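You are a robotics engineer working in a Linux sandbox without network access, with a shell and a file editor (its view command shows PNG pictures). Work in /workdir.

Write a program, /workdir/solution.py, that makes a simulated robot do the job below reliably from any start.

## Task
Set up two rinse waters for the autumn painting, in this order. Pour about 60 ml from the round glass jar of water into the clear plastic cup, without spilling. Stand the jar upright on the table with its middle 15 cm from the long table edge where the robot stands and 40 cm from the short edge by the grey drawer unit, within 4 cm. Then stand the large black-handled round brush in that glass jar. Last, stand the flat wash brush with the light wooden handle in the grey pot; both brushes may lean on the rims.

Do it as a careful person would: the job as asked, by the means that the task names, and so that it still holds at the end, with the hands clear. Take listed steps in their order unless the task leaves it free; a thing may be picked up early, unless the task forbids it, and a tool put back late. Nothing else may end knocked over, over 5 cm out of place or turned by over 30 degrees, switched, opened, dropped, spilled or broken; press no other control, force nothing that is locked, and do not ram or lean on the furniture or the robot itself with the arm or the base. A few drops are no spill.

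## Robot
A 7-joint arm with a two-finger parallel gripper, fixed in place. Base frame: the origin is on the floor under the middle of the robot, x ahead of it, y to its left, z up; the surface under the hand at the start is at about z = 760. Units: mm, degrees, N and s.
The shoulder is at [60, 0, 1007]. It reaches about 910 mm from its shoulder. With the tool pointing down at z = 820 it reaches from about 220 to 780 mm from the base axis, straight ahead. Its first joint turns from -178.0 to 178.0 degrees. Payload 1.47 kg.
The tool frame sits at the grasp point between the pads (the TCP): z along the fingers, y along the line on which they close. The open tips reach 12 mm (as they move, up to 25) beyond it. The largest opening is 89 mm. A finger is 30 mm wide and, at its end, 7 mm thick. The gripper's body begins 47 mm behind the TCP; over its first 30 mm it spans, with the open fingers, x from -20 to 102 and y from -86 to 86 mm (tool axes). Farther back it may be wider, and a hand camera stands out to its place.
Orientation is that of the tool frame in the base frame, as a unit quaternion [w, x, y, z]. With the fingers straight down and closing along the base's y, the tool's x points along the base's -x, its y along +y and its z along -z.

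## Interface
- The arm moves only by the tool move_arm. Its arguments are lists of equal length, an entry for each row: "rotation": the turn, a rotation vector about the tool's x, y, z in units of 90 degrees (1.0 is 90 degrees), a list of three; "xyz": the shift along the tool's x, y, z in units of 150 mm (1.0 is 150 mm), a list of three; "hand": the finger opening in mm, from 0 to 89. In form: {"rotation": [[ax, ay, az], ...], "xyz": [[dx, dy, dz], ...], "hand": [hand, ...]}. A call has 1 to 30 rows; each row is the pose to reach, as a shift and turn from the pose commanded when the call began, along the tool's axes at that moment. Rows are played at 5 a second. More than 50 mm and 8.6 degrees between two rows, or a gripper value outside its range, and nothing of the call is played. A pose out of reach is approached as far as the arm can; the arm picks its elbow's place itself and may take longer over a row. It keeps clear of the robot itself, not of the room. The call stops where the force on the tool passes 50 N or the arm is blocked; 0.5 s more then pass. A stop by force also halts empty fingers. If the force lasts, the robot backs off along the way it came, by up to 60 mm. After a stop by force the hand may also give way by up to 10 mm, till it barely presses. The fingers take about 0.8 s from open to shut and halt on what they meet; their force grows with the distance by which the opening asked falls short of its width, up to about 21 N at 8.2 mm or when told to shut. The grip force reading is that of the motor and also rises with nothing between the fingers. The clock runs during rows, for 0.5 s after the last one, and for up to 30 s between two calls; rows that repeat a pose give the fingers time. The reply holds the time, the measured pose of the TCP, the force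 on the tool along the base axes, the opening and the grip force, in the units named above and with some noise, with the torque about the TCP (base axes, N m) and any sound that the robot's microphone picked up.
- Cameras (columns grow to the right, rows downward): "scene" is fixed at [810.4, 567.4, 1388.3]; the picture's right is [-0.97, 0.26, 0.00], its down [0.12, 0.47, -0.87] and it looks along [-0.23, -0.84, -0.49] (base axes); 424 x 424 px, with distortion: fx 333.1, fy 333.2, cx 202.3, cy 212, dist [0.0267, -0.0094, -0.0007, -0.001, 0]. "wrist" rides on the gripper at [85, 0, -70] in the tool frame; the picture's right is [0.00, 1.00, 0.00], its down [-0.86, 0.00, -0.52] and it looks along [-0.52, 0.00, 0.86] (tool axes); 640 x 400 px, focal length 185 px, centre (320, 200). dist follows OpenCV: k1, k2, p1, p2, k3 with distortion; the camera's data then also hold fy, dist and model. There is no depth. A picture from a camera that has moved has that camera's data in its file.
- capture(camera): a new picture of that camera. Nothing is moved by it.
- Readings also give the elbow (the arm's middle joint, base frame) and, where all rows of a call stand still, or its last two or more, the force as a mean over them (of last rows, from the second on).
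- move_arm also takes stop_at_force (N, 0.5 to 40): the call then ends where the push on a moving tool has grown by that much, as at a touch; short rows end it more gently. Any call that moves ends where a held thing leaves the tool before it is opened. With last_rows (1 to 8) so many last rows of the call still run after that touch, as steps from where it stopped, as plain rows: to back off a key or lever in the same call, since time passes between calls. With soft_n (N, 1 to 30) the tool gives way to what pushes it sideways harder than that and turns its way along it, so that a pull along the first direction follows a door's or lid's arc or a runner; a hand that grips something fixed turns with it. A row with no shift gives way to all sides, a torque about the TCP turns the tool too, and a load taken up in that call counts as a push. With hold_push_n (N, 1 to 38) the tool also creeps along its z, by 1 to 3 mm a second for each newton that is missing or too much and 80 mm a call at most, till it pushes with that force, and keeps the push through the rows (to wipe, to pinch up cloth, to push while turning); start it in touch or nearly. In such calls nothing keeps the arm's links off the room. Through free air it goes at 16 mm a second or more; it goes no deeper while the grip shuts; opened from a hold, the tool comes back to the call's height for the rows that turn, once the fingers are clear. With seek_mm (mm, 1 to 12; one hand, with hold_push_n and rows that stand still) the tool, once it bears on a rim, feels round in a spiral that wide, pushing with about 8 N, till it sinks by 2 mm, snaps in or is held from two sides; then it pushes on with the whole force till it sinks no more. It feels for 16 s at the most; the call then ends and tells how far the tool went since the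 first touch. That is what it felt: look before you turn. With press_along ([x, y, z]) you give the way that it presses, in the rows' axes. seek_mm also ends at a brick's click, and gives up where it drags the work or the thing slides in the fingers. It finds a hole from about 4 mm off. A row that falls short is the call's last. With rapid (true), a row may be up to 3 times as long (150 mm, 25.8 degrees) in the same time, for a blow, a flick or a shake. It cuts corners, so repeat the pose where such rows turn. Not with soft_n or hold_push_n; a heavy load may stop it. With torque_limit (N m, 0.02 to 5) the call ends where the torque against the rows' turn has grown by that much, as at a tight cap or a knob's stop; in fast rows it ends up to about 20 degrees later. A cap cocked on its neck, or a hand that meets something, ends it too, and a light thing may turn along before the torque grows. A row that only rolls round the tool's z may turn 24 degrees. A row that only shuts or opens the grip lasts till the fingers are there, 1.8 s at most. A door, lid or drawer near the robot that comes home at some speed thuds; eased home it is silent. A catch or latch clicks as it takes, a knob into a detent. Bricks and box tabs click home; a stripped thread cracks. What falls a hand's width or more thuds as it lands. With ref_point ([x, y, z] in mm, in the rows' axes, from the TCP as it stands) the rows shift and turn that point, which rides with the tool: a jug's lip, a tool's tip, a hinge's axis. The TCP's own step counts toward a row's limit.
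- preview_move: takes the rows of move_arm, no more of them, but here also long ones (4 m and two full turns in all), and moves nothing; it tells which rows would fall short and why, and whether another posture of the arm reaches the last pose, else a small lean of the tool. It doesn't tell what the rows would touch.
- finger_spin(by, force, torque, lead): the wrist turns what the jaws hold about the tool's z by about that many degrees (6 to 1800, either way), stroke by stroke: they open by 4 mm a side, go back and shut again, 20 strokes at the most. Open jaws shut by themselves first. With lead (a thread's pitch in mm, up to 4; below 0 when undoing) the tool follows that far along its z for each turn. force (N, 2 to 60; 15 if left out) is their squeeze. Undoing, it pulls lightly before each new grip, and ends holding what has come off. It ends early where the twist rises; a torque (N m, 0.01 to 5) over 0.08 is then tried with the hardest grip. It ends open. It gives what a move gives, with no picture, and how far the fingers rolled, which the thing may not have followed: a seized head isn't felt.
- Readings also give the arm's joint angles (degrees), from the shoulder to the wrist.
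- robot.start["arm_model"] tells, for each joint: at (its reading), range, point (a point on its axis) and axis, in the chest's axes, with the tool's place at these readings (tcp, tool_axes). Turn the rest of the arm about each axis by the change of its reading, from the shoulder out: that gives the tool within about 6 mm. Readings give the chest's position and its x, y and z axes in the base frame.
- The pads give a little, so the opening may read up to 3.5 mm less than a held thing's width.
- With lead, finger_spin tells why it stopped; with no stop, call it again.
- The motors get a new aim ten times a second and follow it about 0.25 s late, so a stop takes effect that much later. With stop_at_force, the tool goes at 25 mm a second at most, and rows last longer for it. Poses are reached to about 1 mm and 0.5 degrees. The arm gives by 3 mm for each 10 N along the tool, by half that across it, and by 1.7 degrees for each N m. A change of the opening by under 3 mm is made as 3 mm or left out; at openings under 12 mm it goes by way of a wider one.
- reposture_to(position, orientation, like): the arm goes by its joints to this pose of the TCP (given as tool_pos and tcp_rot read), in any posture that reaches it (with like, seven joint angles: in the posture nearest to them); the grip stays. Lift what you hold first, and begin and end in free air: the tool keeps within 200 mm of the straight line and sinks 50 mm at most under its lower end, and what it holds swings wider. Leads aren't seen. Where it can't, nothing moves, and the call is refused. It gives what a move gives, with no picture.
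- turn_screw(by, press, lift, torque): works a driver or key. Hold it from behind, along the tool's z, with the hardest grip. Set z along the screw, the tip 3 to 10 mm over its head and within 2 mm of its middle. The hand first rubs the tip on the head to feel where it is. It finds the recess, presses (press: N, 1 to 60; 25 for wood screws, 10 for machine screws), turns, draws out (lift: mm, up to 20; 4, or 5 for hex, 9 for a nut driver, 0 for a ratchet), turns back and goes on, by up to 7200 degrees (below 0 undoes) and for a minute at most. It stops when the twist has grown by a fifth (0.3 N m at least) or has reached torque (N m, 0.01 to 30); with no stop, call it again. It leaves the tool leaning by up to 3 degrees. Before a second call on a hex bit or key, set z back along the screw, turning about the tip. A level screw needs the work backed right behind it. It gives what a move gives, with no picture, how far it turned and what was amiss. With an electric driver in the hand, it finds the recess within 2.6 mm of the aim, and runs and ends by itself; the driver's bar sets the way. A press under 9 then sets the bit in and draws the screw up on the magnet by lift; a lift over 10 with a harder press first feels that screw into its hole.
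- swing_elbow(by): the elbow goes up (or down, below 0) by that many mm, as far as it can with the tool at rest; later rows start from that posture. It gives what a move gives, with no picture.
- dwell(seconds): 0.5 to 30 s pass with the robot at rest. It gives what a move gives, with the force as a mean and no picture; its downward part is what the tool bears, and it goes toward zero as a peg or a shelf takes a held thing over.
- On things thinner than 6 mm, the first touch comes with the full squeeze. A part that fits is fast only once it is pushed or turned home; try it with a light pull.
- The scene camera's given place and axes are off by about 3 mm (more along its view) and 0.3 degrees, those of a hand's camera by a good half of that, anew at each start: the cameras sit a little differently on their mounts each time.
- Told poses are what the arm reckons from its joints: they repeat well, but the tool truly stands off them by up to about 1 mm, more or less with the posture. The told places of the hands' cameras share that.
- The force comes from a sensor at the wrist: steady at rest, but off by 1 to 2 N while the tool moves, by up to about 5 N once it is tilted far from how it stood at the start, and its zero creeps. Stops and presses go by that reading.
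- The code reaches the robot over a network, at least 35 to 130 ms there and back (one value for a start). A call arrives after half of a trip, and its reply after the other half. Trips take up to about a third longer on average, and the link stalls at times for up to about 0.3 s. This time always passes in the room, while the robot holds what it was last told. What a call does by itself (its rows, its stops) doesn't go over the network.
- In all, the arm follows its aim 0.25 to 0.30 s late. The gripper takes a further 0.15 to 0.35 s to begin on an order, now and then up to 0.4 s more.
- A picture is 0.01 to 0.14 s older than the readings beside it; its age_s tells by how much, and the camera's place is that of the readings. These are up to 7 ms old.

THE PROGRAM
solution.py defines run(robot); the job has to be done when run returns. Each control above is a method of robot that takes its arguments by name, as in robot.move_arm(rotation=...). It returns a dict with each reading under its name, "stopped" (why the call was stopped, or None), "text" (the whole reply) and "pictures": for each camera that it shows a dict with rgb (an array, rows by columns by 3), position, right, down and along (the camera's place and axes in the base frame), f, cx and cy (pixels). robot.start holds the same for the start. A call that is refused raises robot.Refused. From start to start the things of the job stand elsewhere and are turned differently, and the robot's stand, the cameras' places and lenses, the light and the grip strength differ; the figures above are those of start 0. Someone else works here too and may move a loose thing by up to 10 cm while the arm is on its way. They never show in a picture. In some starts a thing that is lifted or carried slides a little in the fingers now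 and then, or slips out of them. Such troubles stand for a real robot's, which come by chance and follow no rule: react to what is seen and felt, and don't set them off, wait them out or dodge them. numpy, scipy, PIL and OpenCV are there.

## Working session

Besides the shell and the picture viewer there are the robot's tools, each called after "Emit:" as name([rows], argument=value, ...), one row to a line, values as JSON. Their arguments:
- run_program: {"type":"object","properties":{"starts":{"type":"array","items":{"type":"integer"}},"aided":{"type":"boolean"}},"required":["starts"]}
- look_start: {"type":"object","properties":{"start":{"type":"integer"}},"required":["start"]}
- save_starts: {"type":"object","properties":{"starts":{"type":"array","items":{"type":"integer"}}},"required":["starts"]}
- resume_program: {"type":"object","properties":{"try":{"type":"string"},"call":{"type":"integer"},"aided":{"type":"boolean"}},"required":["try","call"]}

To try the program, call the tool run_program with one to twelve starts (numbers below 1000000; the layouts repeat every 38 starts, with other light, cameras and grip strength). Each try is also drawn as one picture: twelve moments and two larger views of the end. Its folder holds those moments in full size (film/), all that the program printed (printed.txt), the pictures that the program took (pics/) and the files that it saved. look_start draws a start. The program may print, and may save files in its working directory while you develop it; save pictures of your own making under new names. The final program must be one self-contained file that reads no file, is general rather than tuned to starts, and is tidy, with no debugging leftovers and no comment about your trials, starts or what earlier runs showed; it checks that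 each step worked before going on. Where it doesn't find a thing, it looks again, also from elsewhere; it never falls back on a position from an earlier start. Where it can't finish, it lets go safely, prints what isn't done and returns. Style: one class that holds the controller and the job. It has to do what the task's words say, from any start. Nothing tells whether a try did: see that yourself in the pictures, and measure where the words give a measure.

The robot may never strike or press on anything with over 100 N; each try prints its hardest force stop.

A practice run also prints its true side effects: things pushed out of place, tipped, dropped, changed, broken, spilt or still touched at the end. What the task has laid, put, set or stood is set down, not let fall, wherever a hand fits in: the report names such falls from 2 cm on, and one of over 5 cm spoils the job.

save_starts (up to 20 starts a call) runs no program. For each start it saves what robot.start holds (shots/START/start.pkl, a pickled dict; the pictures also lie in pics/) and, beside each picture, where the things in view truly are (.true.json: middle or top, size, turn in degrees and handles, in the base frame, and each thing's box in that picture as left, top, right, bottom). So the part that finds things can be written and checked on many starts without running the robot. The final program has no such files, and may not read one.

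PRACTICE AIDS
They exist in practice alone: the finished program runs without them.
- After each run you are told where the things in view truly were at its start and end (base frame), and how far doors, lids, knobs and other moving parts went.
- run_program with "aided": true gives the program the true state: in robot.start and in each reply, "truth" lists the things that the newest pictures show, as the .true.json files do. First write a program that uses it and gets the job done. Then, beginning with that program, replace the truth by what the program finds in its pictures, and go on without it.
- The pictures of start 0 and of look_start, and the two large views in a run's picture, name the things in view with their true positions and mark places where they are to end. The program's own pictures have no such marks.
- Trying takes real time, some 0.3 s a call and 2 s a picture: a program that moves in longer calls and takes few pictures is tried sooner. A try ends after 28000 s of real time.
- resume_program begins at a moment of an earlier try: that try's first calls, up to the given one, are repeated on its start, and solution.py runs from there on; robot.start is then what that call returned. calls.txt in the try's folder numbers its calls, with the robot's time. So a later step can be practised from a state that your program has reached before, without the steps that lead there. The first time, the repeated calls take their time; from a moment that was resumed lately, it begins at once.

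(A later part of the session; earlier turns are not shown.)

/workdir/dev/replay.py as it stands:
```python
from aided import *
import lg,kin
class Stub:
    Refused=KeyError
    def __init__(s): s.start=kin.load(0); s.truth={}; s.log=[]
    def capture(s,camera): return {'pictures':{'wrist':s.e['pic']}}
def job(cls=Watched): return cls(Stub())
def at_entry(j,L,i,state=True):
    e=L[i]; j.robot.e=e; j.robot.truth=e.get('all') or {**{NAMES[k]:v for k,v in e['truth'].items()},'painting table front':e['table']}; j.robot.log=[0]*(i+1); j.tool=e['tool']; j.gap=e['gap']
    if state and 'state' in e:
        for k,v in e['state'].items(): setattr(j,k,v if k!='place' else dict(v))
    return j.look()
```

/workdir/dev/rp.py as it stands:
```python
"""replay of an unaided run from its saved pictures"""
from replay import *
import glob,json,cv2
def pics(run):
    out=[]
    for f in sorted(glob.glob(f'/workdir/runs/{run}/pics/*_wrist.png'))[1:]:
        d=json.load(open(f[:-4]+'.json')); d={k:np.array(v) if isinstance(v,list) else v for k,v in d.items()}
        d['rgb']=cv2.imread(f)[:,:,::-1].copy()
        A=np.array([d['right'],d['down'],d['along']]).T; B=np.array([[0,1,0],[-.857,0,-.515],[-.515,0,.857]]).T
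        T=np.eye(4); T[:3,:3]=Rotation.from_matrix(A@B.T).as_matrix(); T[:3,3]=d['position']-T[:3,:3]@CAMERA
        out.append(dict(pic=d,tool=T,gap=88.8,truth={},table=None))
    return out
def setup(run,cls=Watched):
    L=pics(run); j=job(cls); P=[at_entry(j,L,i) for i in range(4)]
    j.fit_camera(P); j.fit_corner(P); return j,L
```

```bash
cd /workdir; sed -n 900,1400p dev/main.py
```

```text
    def see_jar(self):
        """The pose in the tool frame of the held, near-upright jar, from its rim and its water; or None."""
        if not self.jar_slid(self.look(), 1.0):
            return self.held
        self.play([self.tool] * 12)    # the water has to be calm to show the jar's tilt
        picture, held = self.look(), self.held
        for _ in range(3):
            held = self.see_rim(picture, held)
            water = None if held is None else self.see_water(
                picture, held, np.arange(-20, 20, 0.2), [height_in_jar(self.in_jar)])
            if water is None:
                return None
            jar = self.tool @ held
            held = np.linalg.inv(self.tool) @ pose(jar[:3, 3], heading(jar[:3, 1]) - 90, water[0])
        return held

    def track_jar(self):
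        """Follows a slide of the jar in the fingers; tells whether the hold is still sound.

        Where the picture and the fingers' opening disagree, the opening is believed."""
        seen, sunk = self.see_jar(), self.sunk()
        shift, turn = (np.inf, 0) if seen is None else apart(seen, self.gripped)
        agreed = sunk / 2 - 3 < shift < sunk + 6 and turn < 11 and sunk < 20
        self.held = seen if agreed else self.gripped @ pose(-sunk * UP)
        return agreed and shift < 14

    def jar_balls(self, held):
        return [(*placed(held, (0, 0, -depth)), radius) for depth, radius in ((18, 42), (52, 45))]

    def plan_carry(self, joints, held, tails, sequel=None, detours=4):
        """The cost of the best tail, its index, and a way to its first pose that keeps the jar upright."""
        tails, load = np.array(tails), self.jar_balls(held)
        tool = self.links(joints[None])[0][0]
        up = max(CARRY - (tool @ held)[2, 3], 0) * UP
        inward = -level(heading(tool[:3, 3] - self.joint_point[1]))
        lifts = [shifted(tool, up + back * inward - aside * self.corner[:3, 1])
                 for aside, back in ((0, 0), (110, 50), (0, -60))]
        leads, best = [[lift] for lift in lifts], (np.inf, None, None)
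        for patience in (35, 50, 70, 100, 200)[:detours + 1]:
            lead_cost, there = self.judge(leads, joints, 84, load, ["jar"])
            lead, tail = np.divmod(np.arange(len(leads) * len(tails)), len(tails))
            cost, there = self.judge(tails[tail, :1], there[lead], 84, load, ["jar", "cup"])
            tail_cost, there = self.judge(tails[tail, 1:], there, OPEN, skip=["jar"])
            cost += lead_cost[lead] + tail_cost
            tried = set()
            for k in np.argsort(cost):
                if cost[k] > min(2 * best[0], UNFIT) or (len(tried) >= 3 and best[0] < 50):
                    break
                if tail[k] not in tried:
                    tried.add(tail[k])
                    total = (cost[k] + min(sequel(there[k]), UNFIT / 2)) / 2 if sequel else cost[k]
                    if total < best[0]:
                        best = total, tail[k], [*leads[lead[k]], tails[tail[k], 0]]
            if best[0] < patience:
                break
            spots = self.random.uniform([100, 250, -130], [520, 750, 130], (9, 3))
            leads = [[lifts[k % 3], pose(at(self.on_table(u, v), CARRY + 30), heading(self.on_table(u, v)) + turn)
                      @ np.linalg.inv(held)] for k, (u, v, turn) in enumerate(spots)]
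        return best

    def plan_pour(self, joints, held):
        """The plan for the way to the cup, with a pouring side from which the jar's place can be reached."""
        parking = self.park_tails(held, [self.on_table(*PARK)])
        return self.plan_carry(joints, held, self.pour_tails(held),
                               lambda joints: self.plan_carry(joints, held, parking, detours=0)[0])

    def carry(self, plan):
        """Carries the jar as planned; gives the index of the plan's tail."""
        _, index, way = plan
        if way is None:
            raise RuntimeError("no clear way was found for the jar")
        for leg, station in enumerate(way):
            if leg and self.judge([way[leg:]], self.joints, 84, self.jar_balls(self.held), ["jar", "cup"])[0] > UNFIT:
                raise RuntimeError("the arm took another posture than planned")
            self.move(station, step=34, turn=6, smooth=True)
        return index

    def park_tail(self, held, xy, yaw):
        down = pose(at(xy, TABLE + JAR_H), yaw) @ np.linalg.inv(held)
        away = shifted(backed(down, 70), 25 * UP)
        return [shifted(down, (CARRY - TABLE - JAR_H) * UP), down, away, shifted(away, 110 * UP)]

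    def park_tails(self, held, spots):
        return [self.park_tail(held, xy, yaw) for xy in spots for yaw in SIDES]

    def room_at(self, spots):
        """Free room between a jar at each of the spots and the other vessels."""
        return np.min([np.linalg.norm(spots - self.place[name], axis=1) - BULK[name][0] - 44
                       for name in ("cup", "pot")], 0)

    def set_jar_down(self, spots):
        """Stands the jar on one of the spots, lets go and draws the hand back."""
        index = self.carry(self.plan_carry(self.joints, self.held, self.park_tails(self.held, spots)))
        xy, yaw = spots[index // len(SIDES)], SIDES[index % len(SIDES)]
        self.track_jar()
        down = self.park_tail(self.held, xy, yaw)[1]
        self.move(shifted(down, 28 * UP), step=34, turn=6, smooth=True)
        touched = self.feel(shifted(down, -(12 + self.sunk()) * UP), 2.0)
        if not touched or (self.tool @ self.gripped)[2, 3] > TABLE + JAR_H + self.sunk() + 9 + self.tries:
            raise RuntimeError("the jar did not come to stand on the table")
        self.place["jar"] = xy
        self.release(OPEN)
        away = shifted(backed(self.tool, 70), 25 * UP)
        self.move(away, step=20)
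        self.move(shifted(away, 110 * UP))

    def set_jar_aside(self):
        """Stands the jar on a free part of the table, away from its final place."""
        spots = self.on_table(*grid((110, 150, 190), np.arange(475, 840, 30)).T)
        merit = np.minimum(self.room_at(spots), 110) - np.linalg.norm(spots - self.on_table(*PARK), axis=1) / 20
        self.set_jar_down(spots[np.argsort(self.random.uniform(0, 15 + 10 * self.tries, len(spots)) - merit)[:5]])

    def park_jar(self):
        """Stands the jar at its place, as far from a crowding vessel as the tolerance lets it."""
        goal = self.on_table(*PARK)
        if "jar" in self.place and np.linalg.norm(self.place["jar"] - goal) < 30:
            return
        if self.load != "jar" or self.tries > 1:
            self.let_go()
            self.take_jar()
        offsets = np.r_[[[0, 0]], 20 * level(np.arange(0, 360, 30))[:, :2]]
        self.set_jar_down([goal + offsets[np.argmax(np.minimum(self.room_at(goal + offsets), 22))]])
        self.confirm(self.look(), "jar")

    # ---------------------------------------------------------------- pouring

    def pouring(self, held, yaw, tilt, back=0.0):
        """The tool's pose with the jar tilted and its lip over the cup."""
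        jar, ahead = pose(yaw=yaw, tilt=tilt), LIP_AHEAD - back
        lip = at(self.place["cup"], TABLE + CUP_H + lip_height(tilt, ahead)) + ahead * level(yaw)
        return shifted(jar, lip - JAR_R * jar[:3, 0]) @ np.linalg.inv(held)

    def pour_tails(self, held):
        return [[shifted(self.pouring(held, yaw, tilt, back), up * UP) for tilt, back, up in (
            (0, 8, 25), (50, 8, 50), (50, 0, 0), (86, 0, 0), (50, 8, 25), (0, 8, 25))] for yaw in SIDES]

    def tilting(self, yaw, start, end, rate):
        count = int(np.ceil(abs(end - start) * 5 / rate))
        return [self.pouring(self.held, yaw, tilt) for tilt in np.linspace(start, end, count + 1)[1:]]

    def water_in_cup(self, picture):
        """How much water the cup holds, seen from above, or None where no water line shows."""
        def score(waters):
            rings = ring(cup_bore(waters[:, 0]), waters[:, 0], 72)
            return contrast(picture, rings + at(waters[:, 1:] + self.place["cup"], TABLE)[:, None, None], 0)

        offsets = np.arange(-3, 3.1, 1)
        water, fit = best_fit(score, grid(np.arange(4, 70, 2), offsets, offsets), (1, 0.5, 0.5))
        return max(volume(cup_bore, 7.4, water[0]), 0.0) if fit > 0.17 else None

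    def dosed(self):
        return self.in_cup > DOSE - 6

    def next_tilt(self):
        """The tilt for the next brief pour: from the jar's shape at first, then from what the last one gave.

        Where the hold has changed in between, the more cautious of the two counts."""
        need = max((DOSE if self.in_cup > 20 else FIRST_DOSE) - self.in_cup, LEAST_POUR)
        by_shape = tilt_that_keeps(self.in_jar - need) + POUR_LAG
        if self.last_pour is None:
            return by_shape
        tilt, before, held = self.last_pour
        tilt += (need - RUN_ON * (self.in_cup - before)) / TOP_UP_RATE
        if held is not self.held:
            return min(tilt, by_shape - POUR_LAG)
        if tilt > min(by_shape + 12, 100):
            raise RuntimeError("no water arrives in the cup")
        return tilt

    def pour(self, yaw, slack):
        """Pours most of the dose and tops it up as the water line in the cup demands.

        Begins and ends with the jar upright; ends early where the jar slides in the fingers."""
        rest = min(50.0, tilt_that_keeps(self.in_jar) - 12)
        swing = np.linspace(0, rest, 13)
        self.move(*[shifted(self.pouring(self.held, yaw, tilt, 8), (25 + tilt / 2) * UP) for tilt in swing], turn=4.5)
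        picture = self.look()
        self.confirm(picture, "cup")
        for _ in range(0 if self.jar_slid(picture, slack) else 5):
            self.move(self.pouring(self.held, yaw, rest, 8), step=12, turn=3)
            picture = self.look()
            self.confirm(picture, "cup")
            seen = self.water_in_cup(picture) or 0.0
            self.in_jar, self.in_cup = self.in_jar + self.in_cup - seen, seen
            if self.dosed() or self.jar_slid(picture, slack):
                break
            end = self.next_tilt()
            self.last_pour = end, seen, self.held
            self.move(self.pouring(self.held, yaw, rest), step=6)
            self.follow(self.tilting(yaw, rest, end, 10) + [self.pouring(self.held, yaw, end)] * 6
                        + self.tilting(yaw, end, rest, 35))
        self.move(*[shifted(self.pouring(self.held, yaw, tilt, 8), 25 * UP) for tilt in swing[::-1]], step=12, turn=4.5)

    def fill_cup(self):
        """Brings the jar to the cup and pours; after a far slide or repeated setbacks it is first gripped anew."""
        if self.load == "jar" and (self.tries > 1 or not self.track_jar()):
            self.set_jar_aside()
        if self.load != "jar":
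            self.take_jar()
        yaw = SIDES[self.carry(self.plan_pour(self.joints, self.held))]
        for slack in (1.3, 1.5, 1.8, 2.5, 3.5):
            if not self.track_jar():
                raise RuntimeError("the jar slid too far in the fingers")
            self.pour(yaw, slack)
            if self.dosed():
                return
        raise RuntimeError("the cup does not fill")

    def right_jar(self):
        """Takes the held jar up to the carrying height and turns it upright."""
        jar = self.tool @ self.held
        up = max(CARRY - jar[2, 3], 0) * UP
        straight = pose(jar[:3, 3] + up, heading(jar[:3, 1]) - 90) @ np.linalg.inv(self.held)
        self.move(shifted(self.tool, up / 2), straight, step=20, turn=4)

    # ---------------------------------------------------------------- the brushes

    def brush_grasps(self, name, tip, butt):
        """Ways to pick up a lying brush: costs, routes, and the brush's pose in the tool frame.

        A brush's frame sits at the end that goes down into the vessel, with z along the brush."""
        costs, routes, holds = [], [], []
        ends = (tip, butt) if BRUSHES[name]["bristles down"] else (butt, tip)
        for penalty, (low, high) in ((0, ends), (60, ends[::-1])):
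            brush = pose(at(low, TABLE + 6), heading(high - low), 90)
            for lean, cant in grid(np.add((0, 6, 14, 25), BRUSHES[name]["lean"]), (0, -7, 7, -14, 14, -22, 22)):
                sin, cos = np.sin(np.radians(lean)), np.cos(np.radians(lean))
                hold = pose((0, 0, BRUSHES[name]["grip"]), cant, 90 + lean)
                hold = backed(hold, (25 * cos + 15 * sin - 5.5) / cos + abs(cant) / 5)
                grasp = brush @ hold
                inward = -level(heading(grasp[:3, 3] - self.joint_point[1]))
                far = np.clip(np.linalg.norm(grasp[:2, 3]) - 600, 0, 140)
                costs.append(penalty + 1.3 * lean + abs(cant) + cant ** 2 / 6 * (1 + self.tries))
                routes.append([shifted(grasp, 270 * UP + far * inward),
                               shifted(backed(grasp, 60), 65 * UP + far / 5 * inward), backed(grasp, 30), grasp])
                holds.append(np.linalg.inv(hold))
        return np.array(costs), routes, holds

    def take_brush(self, name):
        """Finds the brush, feels for the table with the fingers on both sides of it, and lifts it."""
        ends, narrow = self.search(name), BRUSHES[name]["opening"]
        costs, routes, holds = self.brush_grasps(name, *ends)
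        self.rise()
        self.grip(narrow)
        best = self.prepare(routes, costs, narrow)
        for k in (1, 2):
            self.move(routes[best][k])
            yaws = heading(ends[0] - ends[1]) + np.arange(-20, 21, 2)
            seen = self.find_brush(self.look(), name, ends.mean(0), 150, yaws, 0.45)
            if seen is None or np.linalg.norm(seen - ends, axis=1).max() > 15:
                raise RuntimeError(f"the {name} is not where it was")
            ends = seen
            routes = self.brush_grasps(name, *ends)[1]
        grasp = routes[best][3]
        self.move(backed(grasp, 12), step=15)
        for opening in (14, SHUT):
            self.feel(backed(grasp, -9), 3.0)
            if opening == SHUT and self.tool[2, 3] > grasp[2, 3] + 5:
                raise RuntimeError(f"the fingers did not get down beside the {name}")
            self.grip(opening)
        if not 4 < self.gap < 14:
            raise RuntimeError(f"the {name} is not in the fingers")
        brush = grasp @ holds[best]
        self.load, self.held = name, np.linalg.inv(self.tool) @ brush
        self.butt_down = np.linalg.norm(brush[:2, 3] - ends[1]) < 20
        lifts = [shifted(routes[best][2::-1], along * brush[:3, 2]) for along in (0, 30, -30)]
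        lift = lifts[np.argmin(self.judge(lifts, self.joints, self.gap, self.brush_balls())[0] + (0, 3, 3))]
        self.way_back = [*lift[::-1], grasp]
        self.move(*lift, step=30)

    def brush_balls(self):
        return [(*placed(self.held, (0, 0, along)), 7) for along in (0, 45, 90, BRUSHES[self.load]["parts"][2])]

    def brush_turned(self, picture, slack):
        """Whether the held brush has turned or slid between the pads; if so, its new pose is taken up."""
        grip, parts, picture = BRUSHES[self.load]["grip"], BRUSHES[self.load]["parts"], unmasked(picture)
        pinch = placed(self.held, (0, 0, grip))

        def along(from_butt):
            return (from_butt if self.butt_down else parts[2] - from_butt) - grip

        shaft = np.linspace(4, parts[0] - 3, 40)
        shaft = shaft[along(shaft) < -20] + [[0], [1]]
        width = np.interp(shaft / parts[0], *HANDLE)
        sides = np.concatenate([np.stack([0 * shaft, side * width, along(shaft)], -1) for side in (-1, 1)], 1)
        joins = np.concatenate([polyline([(-radius, y, along(end)) for y in (-2.4, 2.4)], 3)
                                for end, radius in zip((0, *parts), (1, 4.7, 4, 2))], 1)

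        def score(holds):
            turns = Rotation.from_euler("y", -90 - holds[:, :1], degrees=True).as_matrix().transpose(0, 2, 1)
            side, join = (placed(self.tool, curve @ turns[:, None] + holds[:, None, None, 1:])
                          for curve in (sides, joins))
            shown = sample(picture["clear"], project(picture, side[:, 0])).mean(1)
            return (outline(picture, side) / np.maximum(shown, 0.5) + 0.4 * outline(picture, join)
                    - ((holds[:, 3] - pinch[2]) / 25) ** 2 - np.linalg.norm(holds[:, 1:] - pinch, axis=1) / 150)

        holds = grid(np.arange(-12, 70, 1.2), pinch[0] + np.arange(-10, 21), (-0.7, 0, 0.7), pinch[2] + np.r_[-2, 1])
        (slant, x, _, z), fit = best_fit(score, holds, (0.6, 0.5, 0.3, 1))
        seen = pose((x, 0, z), 0, -90 - slant) @ pose((0, 0, -grip))
        turned = fit > 0.5 and apart(seen, self.held)[0] > slack
        if turned:
            self.held = seen
        return turned

    def stand_route(self, vessel, yaw):
        """The way to put the held brush into the vessel so that it leans toward that heading.

        It starts with the brush far aslant, so that the camera sees the vessel beside it."""
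        floor, foot, lean = SEATS[vessel]
        middle = at(self.place[vessel], TABLE + floor)

        def brush(out, up, tilt):
            return pose(middle - out * level(yaw) + up * UP, yaw, tilt) @ np.linalg.inv(self.held)

        seated = brush(foot, 0, lean)
        over = brush(-4, BULK[vessel][1] + 22 - middle[2], lean - 10)
        outlook = shifted(brush(165, BULK[vessel][1] + 75 - middle[2], 62), 75 * level(yaw + 90))
        return [outlook, over, brush(foot / 2, 40, lean - 8),
                shifted(seated, 9 * pose(yaw=yaw, tilt=lean)[:3, 2]), seated, shifted(backed(seated, 45), 15 * UP)]

    def within_rim(self, picture, vessel, yaw):
        """Whether the vessel's rim is seen on both sides of the brush that is held into it."""
        rim = ring(JAR_R + 0.6, JAR_H - 1.4, 72) if vessel == "jar" else ring(POT_R + 1, POT_H - 1, 72)
        shifts = at(grid(*[np.arange(-7, 7.1, 0.35)] * 2), 0)[:, None, None]
        sides = [placed(pose(at(self.place[vessel], TABLE), yaw), rim[:, side] + shifts)
                 for side in (slice(11, 21), slice(52, 62))]
        return min(outline(picture, side).max() for side in sides) > 0.37

    def brush_stands(self, name):
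        """Whether the brush is seen leaning in its vessel, either end down; if so, later moves avoid it."""
        vessel, length = BRUSHES[name]["vessel"], BRUSHES[name]["parts"][2]
        floor, foot, lean = SEATS[vessel]

        def leaning(leans):
            sides = level(leans[:, 0])
            ways = sides * np.sin(np.radians(leans[:, 1:2])) + UP * np.cos(np.radians(leans[:, 1:2]))
            return (TABLE + floor - 4) * UP - (foot + 5) * sides + leans[:, 2:] * level(leans[:, 0] + 90), ways

        def score(leans):
            feet, ways = leaning(leans)
            feet += at(self.place[vessel], 0)
            return np.maximum(brush_score(picture, like, name, feet, ways),
                              brush_score(picture, like, name, feet + length * ways, -ways))

        for yaw in (0, 60, -60):
            picture = self.view(self.place[vessel], 400, 85, yaw)
            self.confirm(picture, vessel)
            like = brush_colour(picture, name)
            leans = grid(np.arange(0, 360, 2), lean + np.arange(-6, 13, 3), np.arange(-18, 19, 3))
            (side, _, aside), fit = best_fit(score, leans, (1, 1, 1))
            if fit > 0.5:
                start, way = leaning(np.array([(side, lean + 2, aside)]))    # from above, the lean shows poorly
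                self.stems[vessel] = start + np.linspace(0.55, 1, 5)[:, None] * length * way
                return True
        self.stems.pop(vessel, None)
        return False

    def stand_brush(self, name):
        """Lowers the brush into its vessel till it rests on the floor by the rim, and lets go."""
        vessel = BRUSHES[name]["vessel"]
        if self.load != name:
            by_vessel = name in self.lying and np.linalg.norm(self.lying[name] - self.place[vessel]) < 100
            if by_vessel and self.brush_stands(name):
                return
            self.take_brush(name)
        headings = range(-180, 180, 15)
        for _ in range(3):
            routes = [self.stand_route(vessel, yaw) for yaw in headings]
            yaw = headings[self.prepare(routes, 0, 30, load=self.brush_balls())]
            picture = self.look()
            self.confirm(picture, vessel)
            if not self.brush_turned(picture, 11):
                break
        route = self.stand_route(vessel, yaw)
        self.move(route[1], step=25, turn=6)
        if self.brush_turned(self.look(), 16 + 2 * self.tries):
            raise RuntimeError(f"the {name} turned in the fingers")
        self.move(*route[2:4], step=20, turn=4)
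        picture = self.look()
        if self.tries < 4 and (self.brush_turned(picture, 30) or not self.within_rim(picture, vessel, yaw)):
            raise RuntimeError(f"the {name} is not seen inside the {vessel}")
        self.feel(between(route[3], route[4], [1.8])[0], 1.2)
        self.release(32)
        self.lying[name] = self.place[vessel]
        self.move(route[5], step=15)
        if not self.brush_stands(name):
            raise RuntimeError(f"the {name} is not seen standing in the {vessel}")

    def lay_brush_back(self):
        self.prepare([self.way_back[:3]], 0, self.gap, load=self.brush_balls())
        self.move(*self.way_back[1:3], step=25)
        self.feel(backed(self.way_back[3], -9), 3.0)
        self.release(BRUSHES[self.load]["opening"])
        self.move(*self.way_back[2::-1], step=30)

    # ---------------------------------------------------------------- the job

    def recover(self):
        """Gets the hand, and what it holds, back into free air."""
        if self.load == "jar":
            self.right_jar()
        elif self.load:
            self.rise()
        else:
            if self.hand == SHUT:
                self.grip(OPEN if self.gap > 40 else NARROW)
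            self.rise(60)

    def attempt(self, *steps, tries=8):
        """Runs the steps, starting over after a setback; tells whether they worked."""
        for number in range(tries):
            self.tries = number
            try:
                if number:
                    self.recover()
                for step in steps:
                    step()
                return True
            except (RuntimeError, self.robot.Refused) as setback:
                print("Setback:", setback)
        return False

    def let_go(self):
        if self.load == "jar":
            self.set_jar_aside()
        elif self.load:
            self.lay_brush_back()

    def run(self):
        round_brush_in_jar = self.park_jar, lambda: self.stand_brush("round brush")
        steps = [("find the table, the cup and the pot", self.survey),
                 ("pour about 60 ml into the cup", self.fill_cup),
                 ("stand the jar at its place", self.park_jar),
                 ("stand the round brush in the jar", *round_brush_in_jar),
                 ("stand the flat brush in the pot", lambda: self.stand_brush("flat brush")),
                 ("see that the jar and the round brush still stand", *round_brush_in_jar)]
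        while steps and self.attempt(*steps[0][1:]):
            steps.pop(0)
        if steps:
            self.attempt(self.recover, self.let_go, self.recover, tries=3)
            print("Not done:", "; ".join(step[0] for step in steps))
        else:
            print(f"Done, with about {self.in_cup:.0f} ml in the cup.")


def run(robot):
    RinseWaters(robot).run()
```

```bash
cd /workdir; ls runs/038_start600433 runs/038_start600433/film runs/038_start600433/pics; cat runs/038_start600433/printed.txt; cut -c1-260 runs/038_start600433/calls.txt | head -70
```

```text
runs/038_start600433:
calls.txt
film
film.png
pics
printed.txt
solution.py

runs/038_start600433/film:
00_0s.png
01_31s.png
02_65s.png
03_85s.png
04_112s.png
05_139s.png
06_157s.png
07_193s.png
08_230s.png
09_275s.png
10_312s.png
11_351s.png

runs/038_start600433/pics:
000_scene.json
000_scene.png
000_wrist.json
000_wrist.png
001_wrist.json
001_wrist.png
004_wrist.json
004_wrist.png
007_wrist.json
007_wrist.png
009_wrist.json
009_wrist.png
012_wrist.json
012_wrist.png
016_wrist.json
016_wrist.png
018_wrist.json
018_wrist.png
021_wrist.json
021_wrist.png
028_wrist.json
028_wrist.png
037_wrist.json
037_wrist.png
039_wrist.json
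039_wrist.png
042_wrist.json
042_wrist.png
044_wrist.json
044_wrist.png
047_wrist.json
047_wrist.png
050_wrist.json
050_wrist.png
054_wrist.json
054_wrist.png
056_wrist.json
056_wrist.png
059_wrist.json
059_wrist.png
062_wrist.json
062_wrist.png
064_wrist.json
064_wrist.png
067_wrist.json
067_wrist.png
069_wrist.json
069_wrist.png
073_wrist.json
073_wrist.png
075_wrist.json
075_wrist.png
078_wrist.json
078_wrist.png
080_wrist.json
080_wrist.png
082_wrist.json
082_wrist.png
085_wrist.json
085_wrist.png
087_wrist.json
087_wrist.png
091_wrist.json
091_wrist.png
094_wrist.json
094_wrist.png
096_wrist.json
096_wrist.png
098_wrist.json
098_wrist.png
101_wrist.json
101_wrist.png
103_wrist.json
103_wrist.png
105_wrist.json
105_wrist.png
109_wrist.json
109_wrist.png
111_wrist.json
111_wrist.png
113_wrist.json
113_wrist.png
116_wrist.json
116_wrist.png
118_wrist.json
118_wrist.png
121_wrist.json
121_wrist.png
125_wrist.json
125_wrist.png
128_wrist.json
128_wrist.png
131_wrist.json
131_wrist.png
133_wrist.json
133_wrist.png
135_wrist.json
135_wrist.png
138_wrist.json
138_wrist.png
141_wrist.json
141_wrist.png
143_wrist.json
143_wrist.png
147_wrist.json
147_wrist.png
149_wrist.json
149_wrist.png
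151_wrist.json
151_wrist.png
154_wrist.json
154_wrist.png
158_wrist.json
158_wrist.png
Setback: the jar left the fingers
Setback: the jar was not found
Setback: the jar was not found
Setback: the jar was not found
Setback: the jar was not found
Setback: the jar was not found
Setback: the jar was not found
Setback: the jar is not where it was
Not done: pour about 60 ml into the cup; stand the jar at its place; stand the round brush in the jar; stand the flat brush in the pot; see that the jar and the round brush still stand
1 0.1 s capture
2 8.4 s reposture_to
3 8.5 s capture
4 16.6 s reposture_to
5 16.7 s capture
6 20.8 s move_arm
7 20.9 s capture
8 31.2 s move_arm
9 31.3 s capture
10 58.6 s move_arm
11 60.8 s move_arm
12 60.9 s capture
13 62.4 s move_arm
14 62.5 s capture
15 65.0 s move_arm
16 65.1 s capture
17 66.3 s move_arm
18 68.0 s move_arm
19 69.3 s move_arm
20 70.5 s move_arm
21 72.7 s move_arm
22 72.8 s capture
23 74.7 s move_arm
24 77.8 s move_arm
25 79.9 s move_arm
26 81.5 s move_arm
27 82.8 s move_arm
28 84.7 s move_arm
29 84.8 s capture
30 88.7 s move_arm
31 88.8 s capture
32 94.1 s move_arm
33 94.2 s capture
34 99.0 s move_arm
35 99.1 s capture
36 105.5 s move_arm
37 105.6 s capture
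38 111.6 s move_arm
39 111.7 s capture
40 115.2 s move_arm
41 121.3 s reposture_to
42 121.4 s capture
43 126.4 s move_arm
44 126.6 s capture
45 131.2 s move_arm
46 131.3 s capture
47 139.0 s reposture_to
48 139.1 s capture
49 144.1 s move_arm
50 144.2 s capture
51 149.1 s move_arm
52 149.2 s capture
53 154.6 s move_arm
54 154.7 s capture
55 157.2 s move_arm
56 158.9 s move_arm
57 159.0 s capture
58 163.4 s move_arm
59 163.5 s capture
60 168.2 s move_arm
61 168.3 s capture
62 172.7 s move_arm
63 172.8 s capture
64 176.2 s move_arm
65 176.2 s capture
66 182.8 s move_arm
67 182.9 s capture
68 190.0 s reposture_to
69 190.1 s capture
70 193.0 s move_arm
```

View /workdir/runs/038_start600433/film.png

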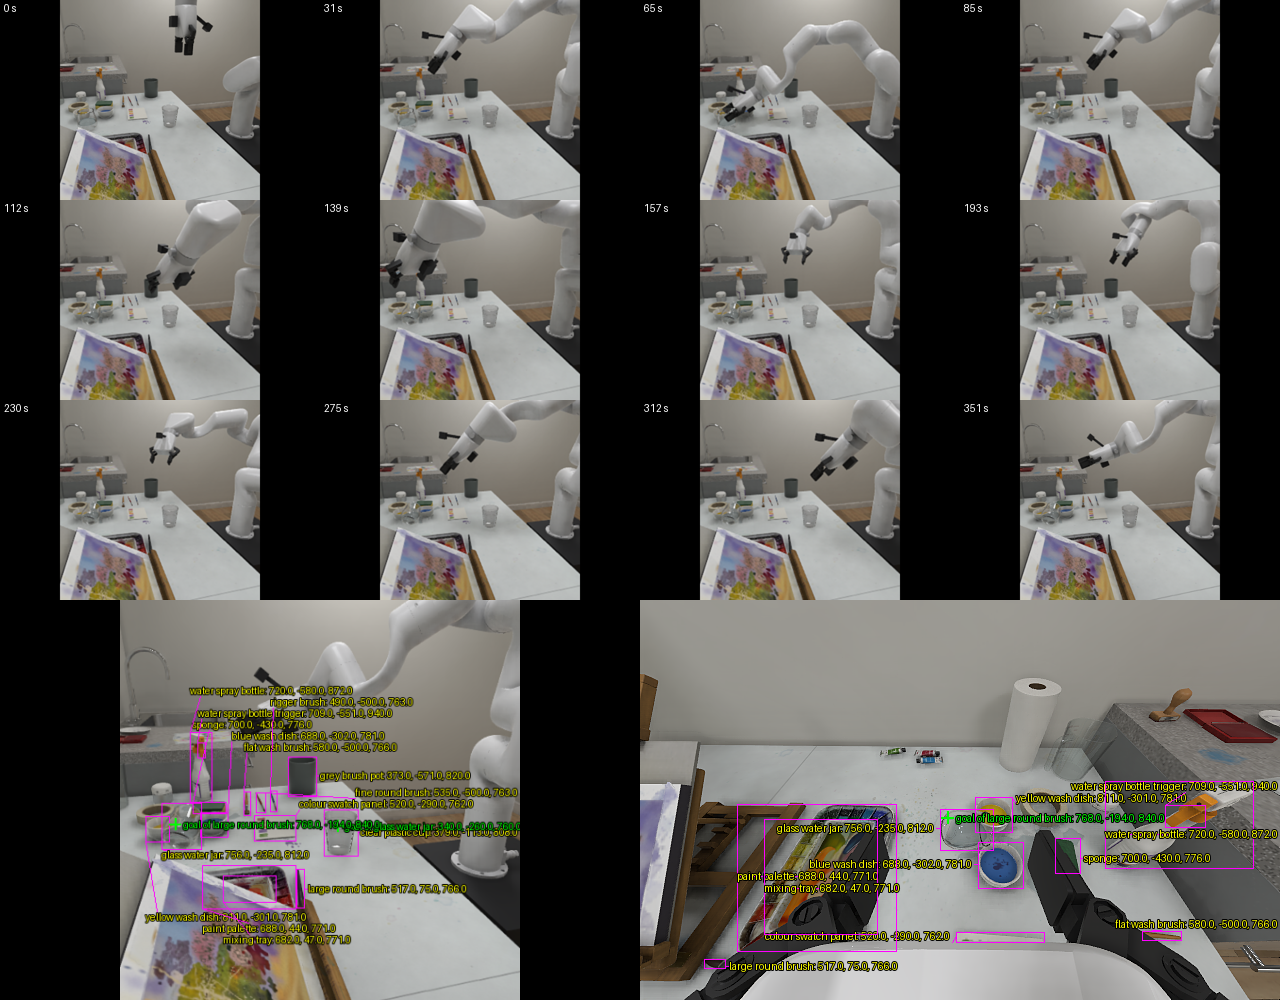

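```bash
cd /workdir; cat dev/t35.py; cat dev/calls.py; cat runs/038_start600433/pics/028_wrist.json | head -50
```

```text
from rp import *
import sys
run=sys.argv[1]
j,L=setup(run,RinseWaters)
print('corner',j.corner[:2,3].round(1),heading(j.corner[:3,0]).round(2),'goal',j.on_table(*PARK).round(1))
for i,e in enumerate(L):
    T=e['tool']; print(i,np.round(T[:3,3]),'pitch',np.round(np.degrees(np.arcsin(T[2,2])),1),'yaw',round(heading(T[:3,2])))
ims=[]
for i in map(int,sys.argv[2:]):
    p=at_entry(j,L,i); im=p['rgb'][:,:,::-1].copy()
    for u,v in [(0,v) for v in range(0,1000,40)]+[(u,0) for u in range(0,900,40)]+[PARK]:
        px=project(p,at(j.on_table(u,v),TABLE)); cv2.circle(im,tuple(np.clip(px,-99,999).round().astype(int)),1,(0,0,255),-1)
    cv2.putText(im,str(i),(5,15),0,.5,(0,0,255),1); ims.append(im)
while len(ims)%2: ims.append(0*ims[0])
cv2.imwrite('/workdir/m.png',np.vstack([np.hstack(ims[k:k+2]) for k in range(0,len(ims),2)]))
import pickle,numpy as np,sys
from main import *
np.set_printoptions(precision=1,suppress=True)
run=sys.argv[1]; rng=[tuple(map(int,a.split('-'))) for a in sys.argv[2:]]
C=pickle.load(open(f'/workdir/runs/{run}/calls.pkl','rb')); print(run)
for n,tag,r,*_ in C:
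    if any(a<=n<=b for a,b in rng):
        w,x,y,z=r['tcp_rot']; R=Rotation.from_quat([x,y,z,w]).as_matrix()
        print('  ',n,tag[1:3],'t%.1f'%r['t'],r['tool_pos'],np.round(R[:,2]*57.3),r['finger_gap'],r['grasp_force'],r['contact_force'],(r['stopped'] or '')[:40])
{"position": [744.1, -176.6, 926.1], "right": [0.2168, -0.9762, 0.0021], "down": [-0.8375, -0.1872, -0.5133], "along": [0.5015, 0.1095, -0.8582], "f": 185.4, "cx": 320.0, "cy": 200.0, "age_s": 0.037}
```

```bash
cd /workdir; cat > solution.py <<'EOF'
def run(robot):
    print(robot.start["text"][:1500])
    r = robot.capture(camera="wrist")
    r = robot.capture(camera="scene")
EOF
```

```text
(no output)
```

Emit:
resume_program(try="038_start600433", call=23)

```text
start 600433: the program ran to its end; ended at 75 s after 2 calls; force stops 0; side effects: water jar is still touched; picture: runs/039_start600433/film.png
truly, at the start (base frame, mm): glass water jar middle [771.0, -171.0, 808.0], turned 94.0 degrees; clear plastic cup middle [379.0, -113.0, 808.0], turned -173.0 degrees; painting table front top [325.0, 230.0, 760.0], turned -90.0 degrees; large round brush middle [517.0, 75.0, 766.0], turned 82.0 degrees; flat wash brush middle [580.0, -500.0, 766.0], turned 86.0 degrees; grey brush pot middle [373.0, -571.0, 820.0], turned 161.0 degrees
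truly, at the end (base frame, mm): glass water jar middle [771.0, -171.0, 842.0], turned 94.0 degrees; clear plastic cup middle [379.0, -113.0, 808.0], turned -173.0 degrees; painting table front top [325.0, 230.0, 760.0], turned -90.0 degrees; large round brush middle [517.0, 75.0, 766.0], turned 82.0 degrees; flat wash brush middle [580.0, -500.0, 766.0], turned 86.0 degrees; grey brush pot middle [373.0, -571.0, 820.0], turned 161.0 degrees; yellow wash dish middle [810.0, -300.0, 781.0], turned -90.0 degrees; blue wash dish middle [690.0, -300.0, 781.0], turned -90.0 degrees; paint palette middle [688.0, 44.0, 771.0], turned -91.0 degrees; mixing tray middle [682.0, 47.0, 771.0], turned -91.0 degrees; sponge middle [700.0, -430.0, 776.0]; colour swatch panel middle [520.0, -290.0, 762.0], turned -93.0 degrees; masking tape middle [850.0, -440.0, 772.0], turned -90.0 degrees; cerulean paint tube middle [1043.0, -119.0, 768.0], turned -170.0 degrees; lid middle [1036.0, -80.0, 770.0], turned -170.0 degrees; lid middle [1076.0, -142.0, 770.0], turned -6.0 degrees
truly, parts that move: water spray bottle trigger turns from 0 (shut) to 20 (open) degrees: -0 at the start, -0 to -0 on the way, -0 at the end
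t: 74.7
tool_pos: [766.3, -170.5, 852.4]
tcp_rot: [-0.056, 0.852, 0.094, 0.511]
contact_force: [-2.2, 0.5, -4.6]
wrist_torque: [0.0, -0.31, -0.11]
finger_gap: 85.3
grasp_force: 27.2
joint angles: [-19.4, 40.3, 2.7, 93.8, 113.5, 27.6, -133.0]
elbow: [277.0, -73.9, 1197.0]
joints allow a turn about the tool's z of: [360.0, -40.0]
chest position: [0.1, -0.1, 1007.1]
chest axes: [[1.0, 0.0, -0.0001], [0.0, 1.0, 0.0], [0.0001, 0.0, 1.0]]
```

```bash
cd /workdir; cp dev/main.py solution.py; ls runs | tail -3
```

```text
038_start817546
038_start839245
039_start600433
```

```bash
cd /workdir; cat > solution.py <<'EOF'
def run(robot):
    print(robot.start["text"][:1500])
    r = robot.capture(camera="wrist")
    r = robot.capture(camera="scene")
EOF
```

```text
(no output)
```

Emit:
resume_program(try="038_start600433", call=24)

```text
start 600433: the program ran to its end; ended at 78 s after 2 calls; force stops 0; side effects: water jar tipped; spilled 26 ml or g; water jar was dropped, not set down; something was spilt; picture: runs/040_start600433/film.png
truly, at the start (base frame, mm): glass water jar middle [771.0, -171.0, 808.0], turned 94.0 degrees; clear plastic cup middle [379.0, -113.0, 808.0], turned -173.0 degrees; painting table front top [325.0, 230.0, 760.0], turned -90.0 degrees; large round brush middle [517.0, 75.0, 766.0], turned 82.0 degrees; flat wash brush middle [580.0, -500.0, 766.0], turned 86.0 degrees; grey brush pot middle [373.0, -571.0, 820.0], turned 161.0 degrees
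truly, at the end (base frame, mm): glass water jar middle [756.0, -235.0, 812.0], turned 98.0 degrees; clear plastic cup middle [379.0, -113.0, 808.0], turned -173.0 degrees; painting table front top [325.0, 230.0, 760.0], turned -90.0 degrees; large round brush middle [517.0, 75.0, 766.0], turned 82.0 degrees; flat wash brush middle [580.0, -500.0, 766.0], turned 86.0 degrees; grey brush pot middle [373.0, -571.0, 820.0], turned 161.0 degrees; yellow wash dish middle [811.0, -301.0, 781.0], turned -90.0 degrees; blue wash dish middle [689.0, -301.0, 781.0], turned -91.0 degrees; paint palette middle [688.0, 44.0, 771.0], turned -91.0 degrees; mixing tray middle [682.0, 47.0, 771.0], turned -91.0 degrees; sponge middle [700.0, -430.0, 776.0]; colour swatch panel middle [520.0, -290.0, 762.0], turned -93.0 degrees; masking tape middle [850.0, -440.0, 772.0], turned -90.0 degrees; cerulean paint tube middle [1043.0, -119.0, 768.0], turned -170.0 degrees; lid middle [1036.0, -80.0, 770.0], turned -170.0 degrees; lid middle [1076.0, -142.0, 770.0], turned -6.0 degrees
t: 77.8
tool_pos: [766.5, -170.8, 956.9]
tcp_rot: [-0.055, 0.852, 0.093, 0.512]
contact_force: [-2.0, 0.2, -1.1]
wrist_torque: [0.02, -0.29, -0.08]
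finger_gap: 40.8
grasp_force: 2.0
joint angles: [-18.0, 29.6, 1.9, 95.8, 98.2, 25.0, -114.5]
elbow: [242.0, -56.9, 1236.0]
joints allow a turn about the tool's z of: [290.0, -60.0]
chest position: [0.0, -0.1, 1007.1]
chest axes: [[1.0, 0.0, 0.0], [0.0, 1.0, 0.0], [0.0, 0.0, 1.0]]
stopped in row 5: the held thing left the tool; the commanded pose is now the measured one
```

```bash
cd /workdir; cp dev/main.py solution.py; ls runs | tail -3; ls runs/040*/pics runs/040*/film
```

```text
038_start839245
039_start600433
040_start600433
runs/040_start600433/film:
00_73s.png
01_73s.png
02_78s.png
03_78s.png
04_78s.png
05_78s.png
06_78s.png
07_78s.png
08_78s.png
09_78s.png
10_78s.png
11_78s.png

runs/040_start600433/pics:
034_wrist.json
034_wrist.png
035_scene.json
035_scene.png
```

```bash
cd /workdir; for f in runs/*/printed.txt; do if grep -q "jar left the fingers" $f; then echo "$f: $(grep -c 'jar left the fingers' $f) left; $(grep -c 'jar was not found' $f) notfound; $(tail -1 $f | cut -c1-60)"; fi; done; ls runs | wc -l; cat runs/038_start622136/printed.txt
```

```text
runs/016_start0/printed.txt: 1 left; 0 notfound; [n112 t203]; Not done: pour about 60 ml into the cup; stand 
runs/020_start7756/printed.txt: 1 left; 0 notfound; Done, with about 61 ml in the cup.
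runs/022_start168939/printed.txt: 1 left; 0 notfound; Done, with about 61 ml in the cup.
runs/023_start426438/printed.txt: 1 left; 0 notfound; Done, with about 61 ml in the cup.
runs/024_start681865/printed.txt: 1 left; 0 notfound; Not done: pour about 60 ml into the cup; stand the jar at it
runs/029_start974908/printed.txt: 1 left; 0 notfound; Done, with about 59 ml in the cup.
runs/030_start23561/printed.txt: 1 left; 0 notfound; cup 65.9
runs/032_start522288/printed.txt: 1 left; 0 notfound; Done, with about 60 ml in the cup.
runs/037_start448421/printed.txt: 1 left; 0 notfound; Done, with about 60 ml in the cup.
runs/038_start600433/printed.txt: 1 left; 6 notfound; Not done: pour about 60 ml into the cup; stand the jar at it
runs/038_start752410/printed.txt: 2 left; 0 notfound; Done, with about 59 ml in the cup.
206
Setback: the jar did not come to stand on the table
Setback: the flat brush is not where it was
Setback: no clear way was found
Setback: no clear way was found
Setback: no clear way was found
Setback: no clear way was found
Setback: no clear way was found
Setback: no clear way was found
Setback: no clear way was found
Not done: stand the flat brush in the pot; see that the jar and the round brush still stand
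```

View /workdir/runs/038_start622136/film.png

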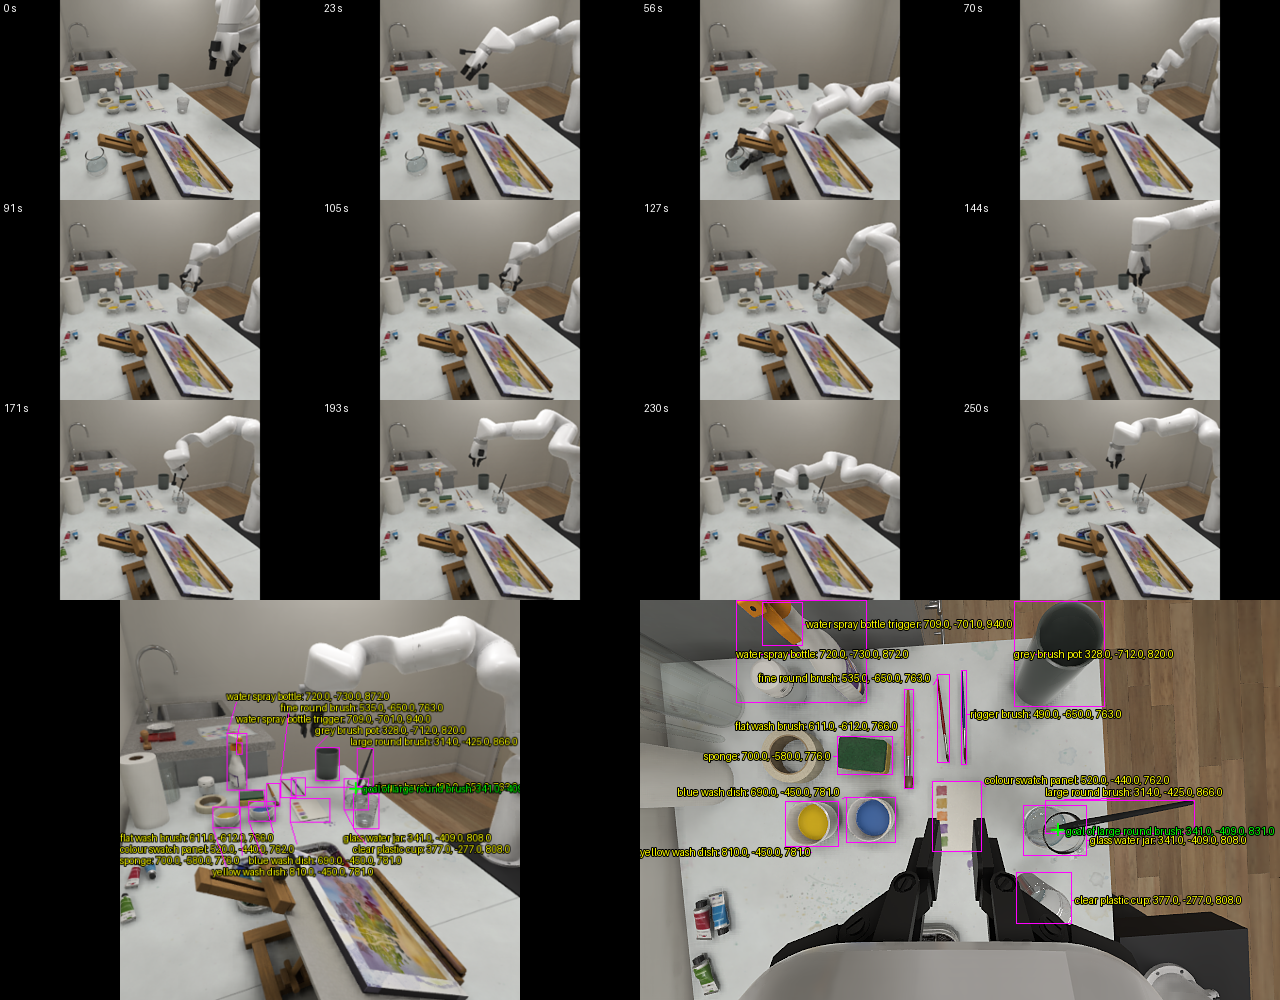

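```bash
cd /workdir; cat dev/fake.py; cat dev/allfake.sh; cat dev/rp.py; nproc
```

```text
import sys,time,traceback
from aided import *
import kin
SEED=int(os.environ.get('SEED',0))
class Fake:
    class Refused(Exception): pass
    def __init__(s,k,jitter=None):
        s.start=dict(kin.load(k)); s.tr=kin.truth(k)
        if jitter: jitter(s.tr)
        s.m=RinseWaters(s); s.q=np.array(s.start['joint angles']); s.gap=89; s.t=0; s.bad=[]; s.hit=False; s.job=None; s.rng=np.random.default_rng(SEED+k)
        for t in s.tr.values():
            if 'centre' in t and SEED: t['centre']=list(t['centre']+np.r_[s.rng.normal(0,2,2),0])
    def rep(s,stopped=None):
        T=s.m.links(s.q[None])[0][0]; x,y,z,w=Rotation.from_matrix(T[:3,:3]).as_quat()
        return {'t':s.t,'tool_pos':T[:3,3],'tcp_rot':[w,x,y,z],'joint angles':s.q,'finger_gap':s.gap,'stopped':stopped}
    def move_arm(s,rotation,xyz,hand,stop_at_force=None):
        T0=s.m.links(s.q[None])[0][0]; prev=T0
        for r,p in zip(rotation,xyz):
            L=pose(np.array(p)*150); L[:3,:3]=Rotation.from_rotvec(np.array(r)*np.pi/2).as_matrix(); T=T0@L
            d,a=apart(prev,T); assert d<50 and a<8.6,(d,a)
            for U in between(prev,T,[.5,1]):
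                q=s.m.solve(s.q[None]+s.rng.normal(0,.15,7),U[None],3)[0]
                for _ in range(6):
                    if s.m.slack(q)[0]>=-2: break
                    s.hit=True; q=s.m.solve(np.clip(q,s.m.joint_range[:,0]-1,s.m.joint_range[:,1]+1),U[None],2)[0]
                s.q=q[0]
            c=s.m.clearance(s.q[None],s.gap)[0] if s.job is None else s.job.clearance(s.q[None],s.gap,(),['jar','cup','pot'])[0]
            if c<-6 or s.hit: s.bad.append((sys._getframe(4).f_code.co_name,'limit' if s.hit else 'room %.0f'%c))
            s.hit=False
            prev=T; s.t+=.2
        s.t+=.5
        if hand[-1]==0 and s.gap==89: s.gap=82
        elif hand[-1]==0 and s.gap<50: s.gap=9
        elif hand[-1]>0: s.gap=hand[-1]
        return s.rep('as much as was asked' if stop_at_force else None)
    def reposture_to(s,position,orientation,like): s.q=np.array(like); s.t+=4; return s.rep()
class Blind(RinseWaters):
    pours=0
    def look(s): return None
    def fit_camera(s,p): pass
    def fit_corner(s,p):
        T=s.robot.tr['painting table front']['top']; s.corner=pose((T[0]-135,T[1]-890,0)); return True
    def find_vessel(s,p,name,*a):
        if name=='jar' and 'jar' in s.place: return s.place['jar']
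        return np.array(s.robot.tr[NAMES[name]]['centre'][:2])
    def find_brush(s,p,name,*a):
        t=s.robot.tr[NAMES[name]]; c=np.array(t['centre'][:2]); w=level(t['yaw'])[:2]*BRUSHES[name]['parts'][2]/2
        return np.array([c+w,c-w])
    def see_rim(s,p,held): return held
    def within_rim(s,*a): return True
    def brush_turned(s,*a): return False
    def see_water(s,p,*a): return 0,37.5
    def water_in_cup(s,p): s.pours+=1; return [None,47,60][min(s.pours-1,2)]
    def release(s,o):
        if s.load in BRUSHES:
            B=s.tool@s.held; v=BRUSHES[s.load]['vessel']; s.pending=(v,placed(B,np.linspace(.55,1,5)[:,None]*BRUSHES[s.load]['parts'][2]*UP)-at(s.place[v],0))
            print('  stand',s.load,'yaw %.0f'%heading(B[:3,2]))
        super().release(o)
    def brush_stands(s,name):
        s.view(s.place[BRUSHES[name]['vessel']],400,85,0)
        if getattr(s,'pending',None): s.stems[s.pending[0]]=s.pending[1]
        return not s.tries
    def play(s,rows,**k):
        r=super().play(rows,**k)
        if 'jar' in s.stems:
            P=s.stems['jar']+at(s.place['jar'],0); T=s.tool
            d=np.min(np.linalg.norm(placed(T,HAND[:,:3])[:,None]-P,axis=2)-HAND[:,3:])-5
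            s.near=min(getattr(s,'near',1e3),d)
        return r
    def take_brush(s,name):
        super().take_brush(name); B=s.tool@s.held; t=s.robot.tr[NAMES[name]]; T=s.tool
        rev=(B[:2,2]@level(t['yaw'])[:2]>0)==BRUSHES[name]['bristles down']
        h=np.linalg.inv(s.held); lean=np.degrees(np.arcsin(-h[2,2])); cant=heading(h[:3,2])
        if rev or abs(lean-BRUSHES[name]['lean'])>1 or abs(cant)>1: print('  brush',name,'REVERSED' if rev else '','lean %.0f cant %.0f'%(lean,cant))
    def carry(s,plan):
        print('  carry',sys._getframe(1).f_code.co_name,'cost %.0f'%plan[0],plan[1] is not None and SIDES[plan[1]%len(SIDES)]); return super().carry(plan)
    def move(s,*st,**k):
        super().move(*st,**k)
        load=s.jar_balls(s.held) if s.load=='jar' else ()
        c=s.clearance(s.joints[None],s.gap,(),['jar','cup','pot'])[0]
        fr=sys._getframe(1).f_code.co_name
        if c<6 and fr not in('take_brush',): print('  tight',fr,'room %.0f'%c)
        if fr=='take_jar' and k.get('step')==16 and k.get('smooth'): print('  grasp pitch %.0f held'%np.degrees(np.arcsin(-s.tool[2,2])),s.held[:3,3])
if __name__=='__main__':
    for k in map(int,sys.argv[1:]):
        t=time.time(); print('start',k); f=Fake(k)
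        f.job=Blind(f); f.job.random=np.random.default_rng(SEED)
        try: f.job.run()
        except Exception as e: print('FAILED',repr(e)); traceback.print_exc(limit=-2)
        if f.bad: print('  tight BAD',len(f.bad),f.bad[0],f.bad[len(f.bad)//2])
        print('  near %.0f'%f.job.near)
        print('   cpu %.1f sim %.0f'%(time.time()-t,f.t))
#!/bin/bash
export OMP_NUM_THREADS=1
python3 fake.py $(seq 0 2 37) > /tmp/fa.txt 2>&1 &
python3 fake.py $(seq 1 2 37) > /tmp/fb.txt 2>&1
wait
cat /tmp/fa.txt /tmp/fb.txt | awk -v L=$1 '/^start/{s=$2} /FAILED|Setback|Error|File|Not done|tight|REVERSED|lean 1[57]|cant -?(14|22)/{print s,$0} /carry/{if($4>L)print s,$0} /cpu/{c=c" "$2} END{print c}' | cut -c1-170
"""replay of an unaided run from its saved pictures"""
from replay import *
import glob,json,cv2
def pics(run):
    out=[]
    for f in sorted(glob.glob(f'/workdir/runs/{run}/pics/*_wrist.png'))[1:]:
        d=json.load(open(f[:-4]+'.json')); d={k:np.array(v) if isinstance(v,list) else v for k,v in d.items()}
        d['rgb']=cv2.imread(f)[:,:,::-1].copy()
        A=np.array([d['right'],d['down'],d['along']]).T; B=np.array([[0,1,0],[-.857,0,-.515],[-.515,0,.857]]).T
        T=np.eye(4); T[:3,:3]=Rotation.from_matrix(A@B.T).as_matrix(); T[:3,3]=d['position']-T[:3,:3]@CAMERA
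        out.append(dict(pic=d,tool=T,gap=88.8,truth={},table=None))
    return out
def setup(run,cls=Watched):
    L=pics(run); j=job(cls); P=[at_entry(j,L,i) for i in range(4)]
    j.fit_camera(P); j.fit_corner(P); return j,L
2
```

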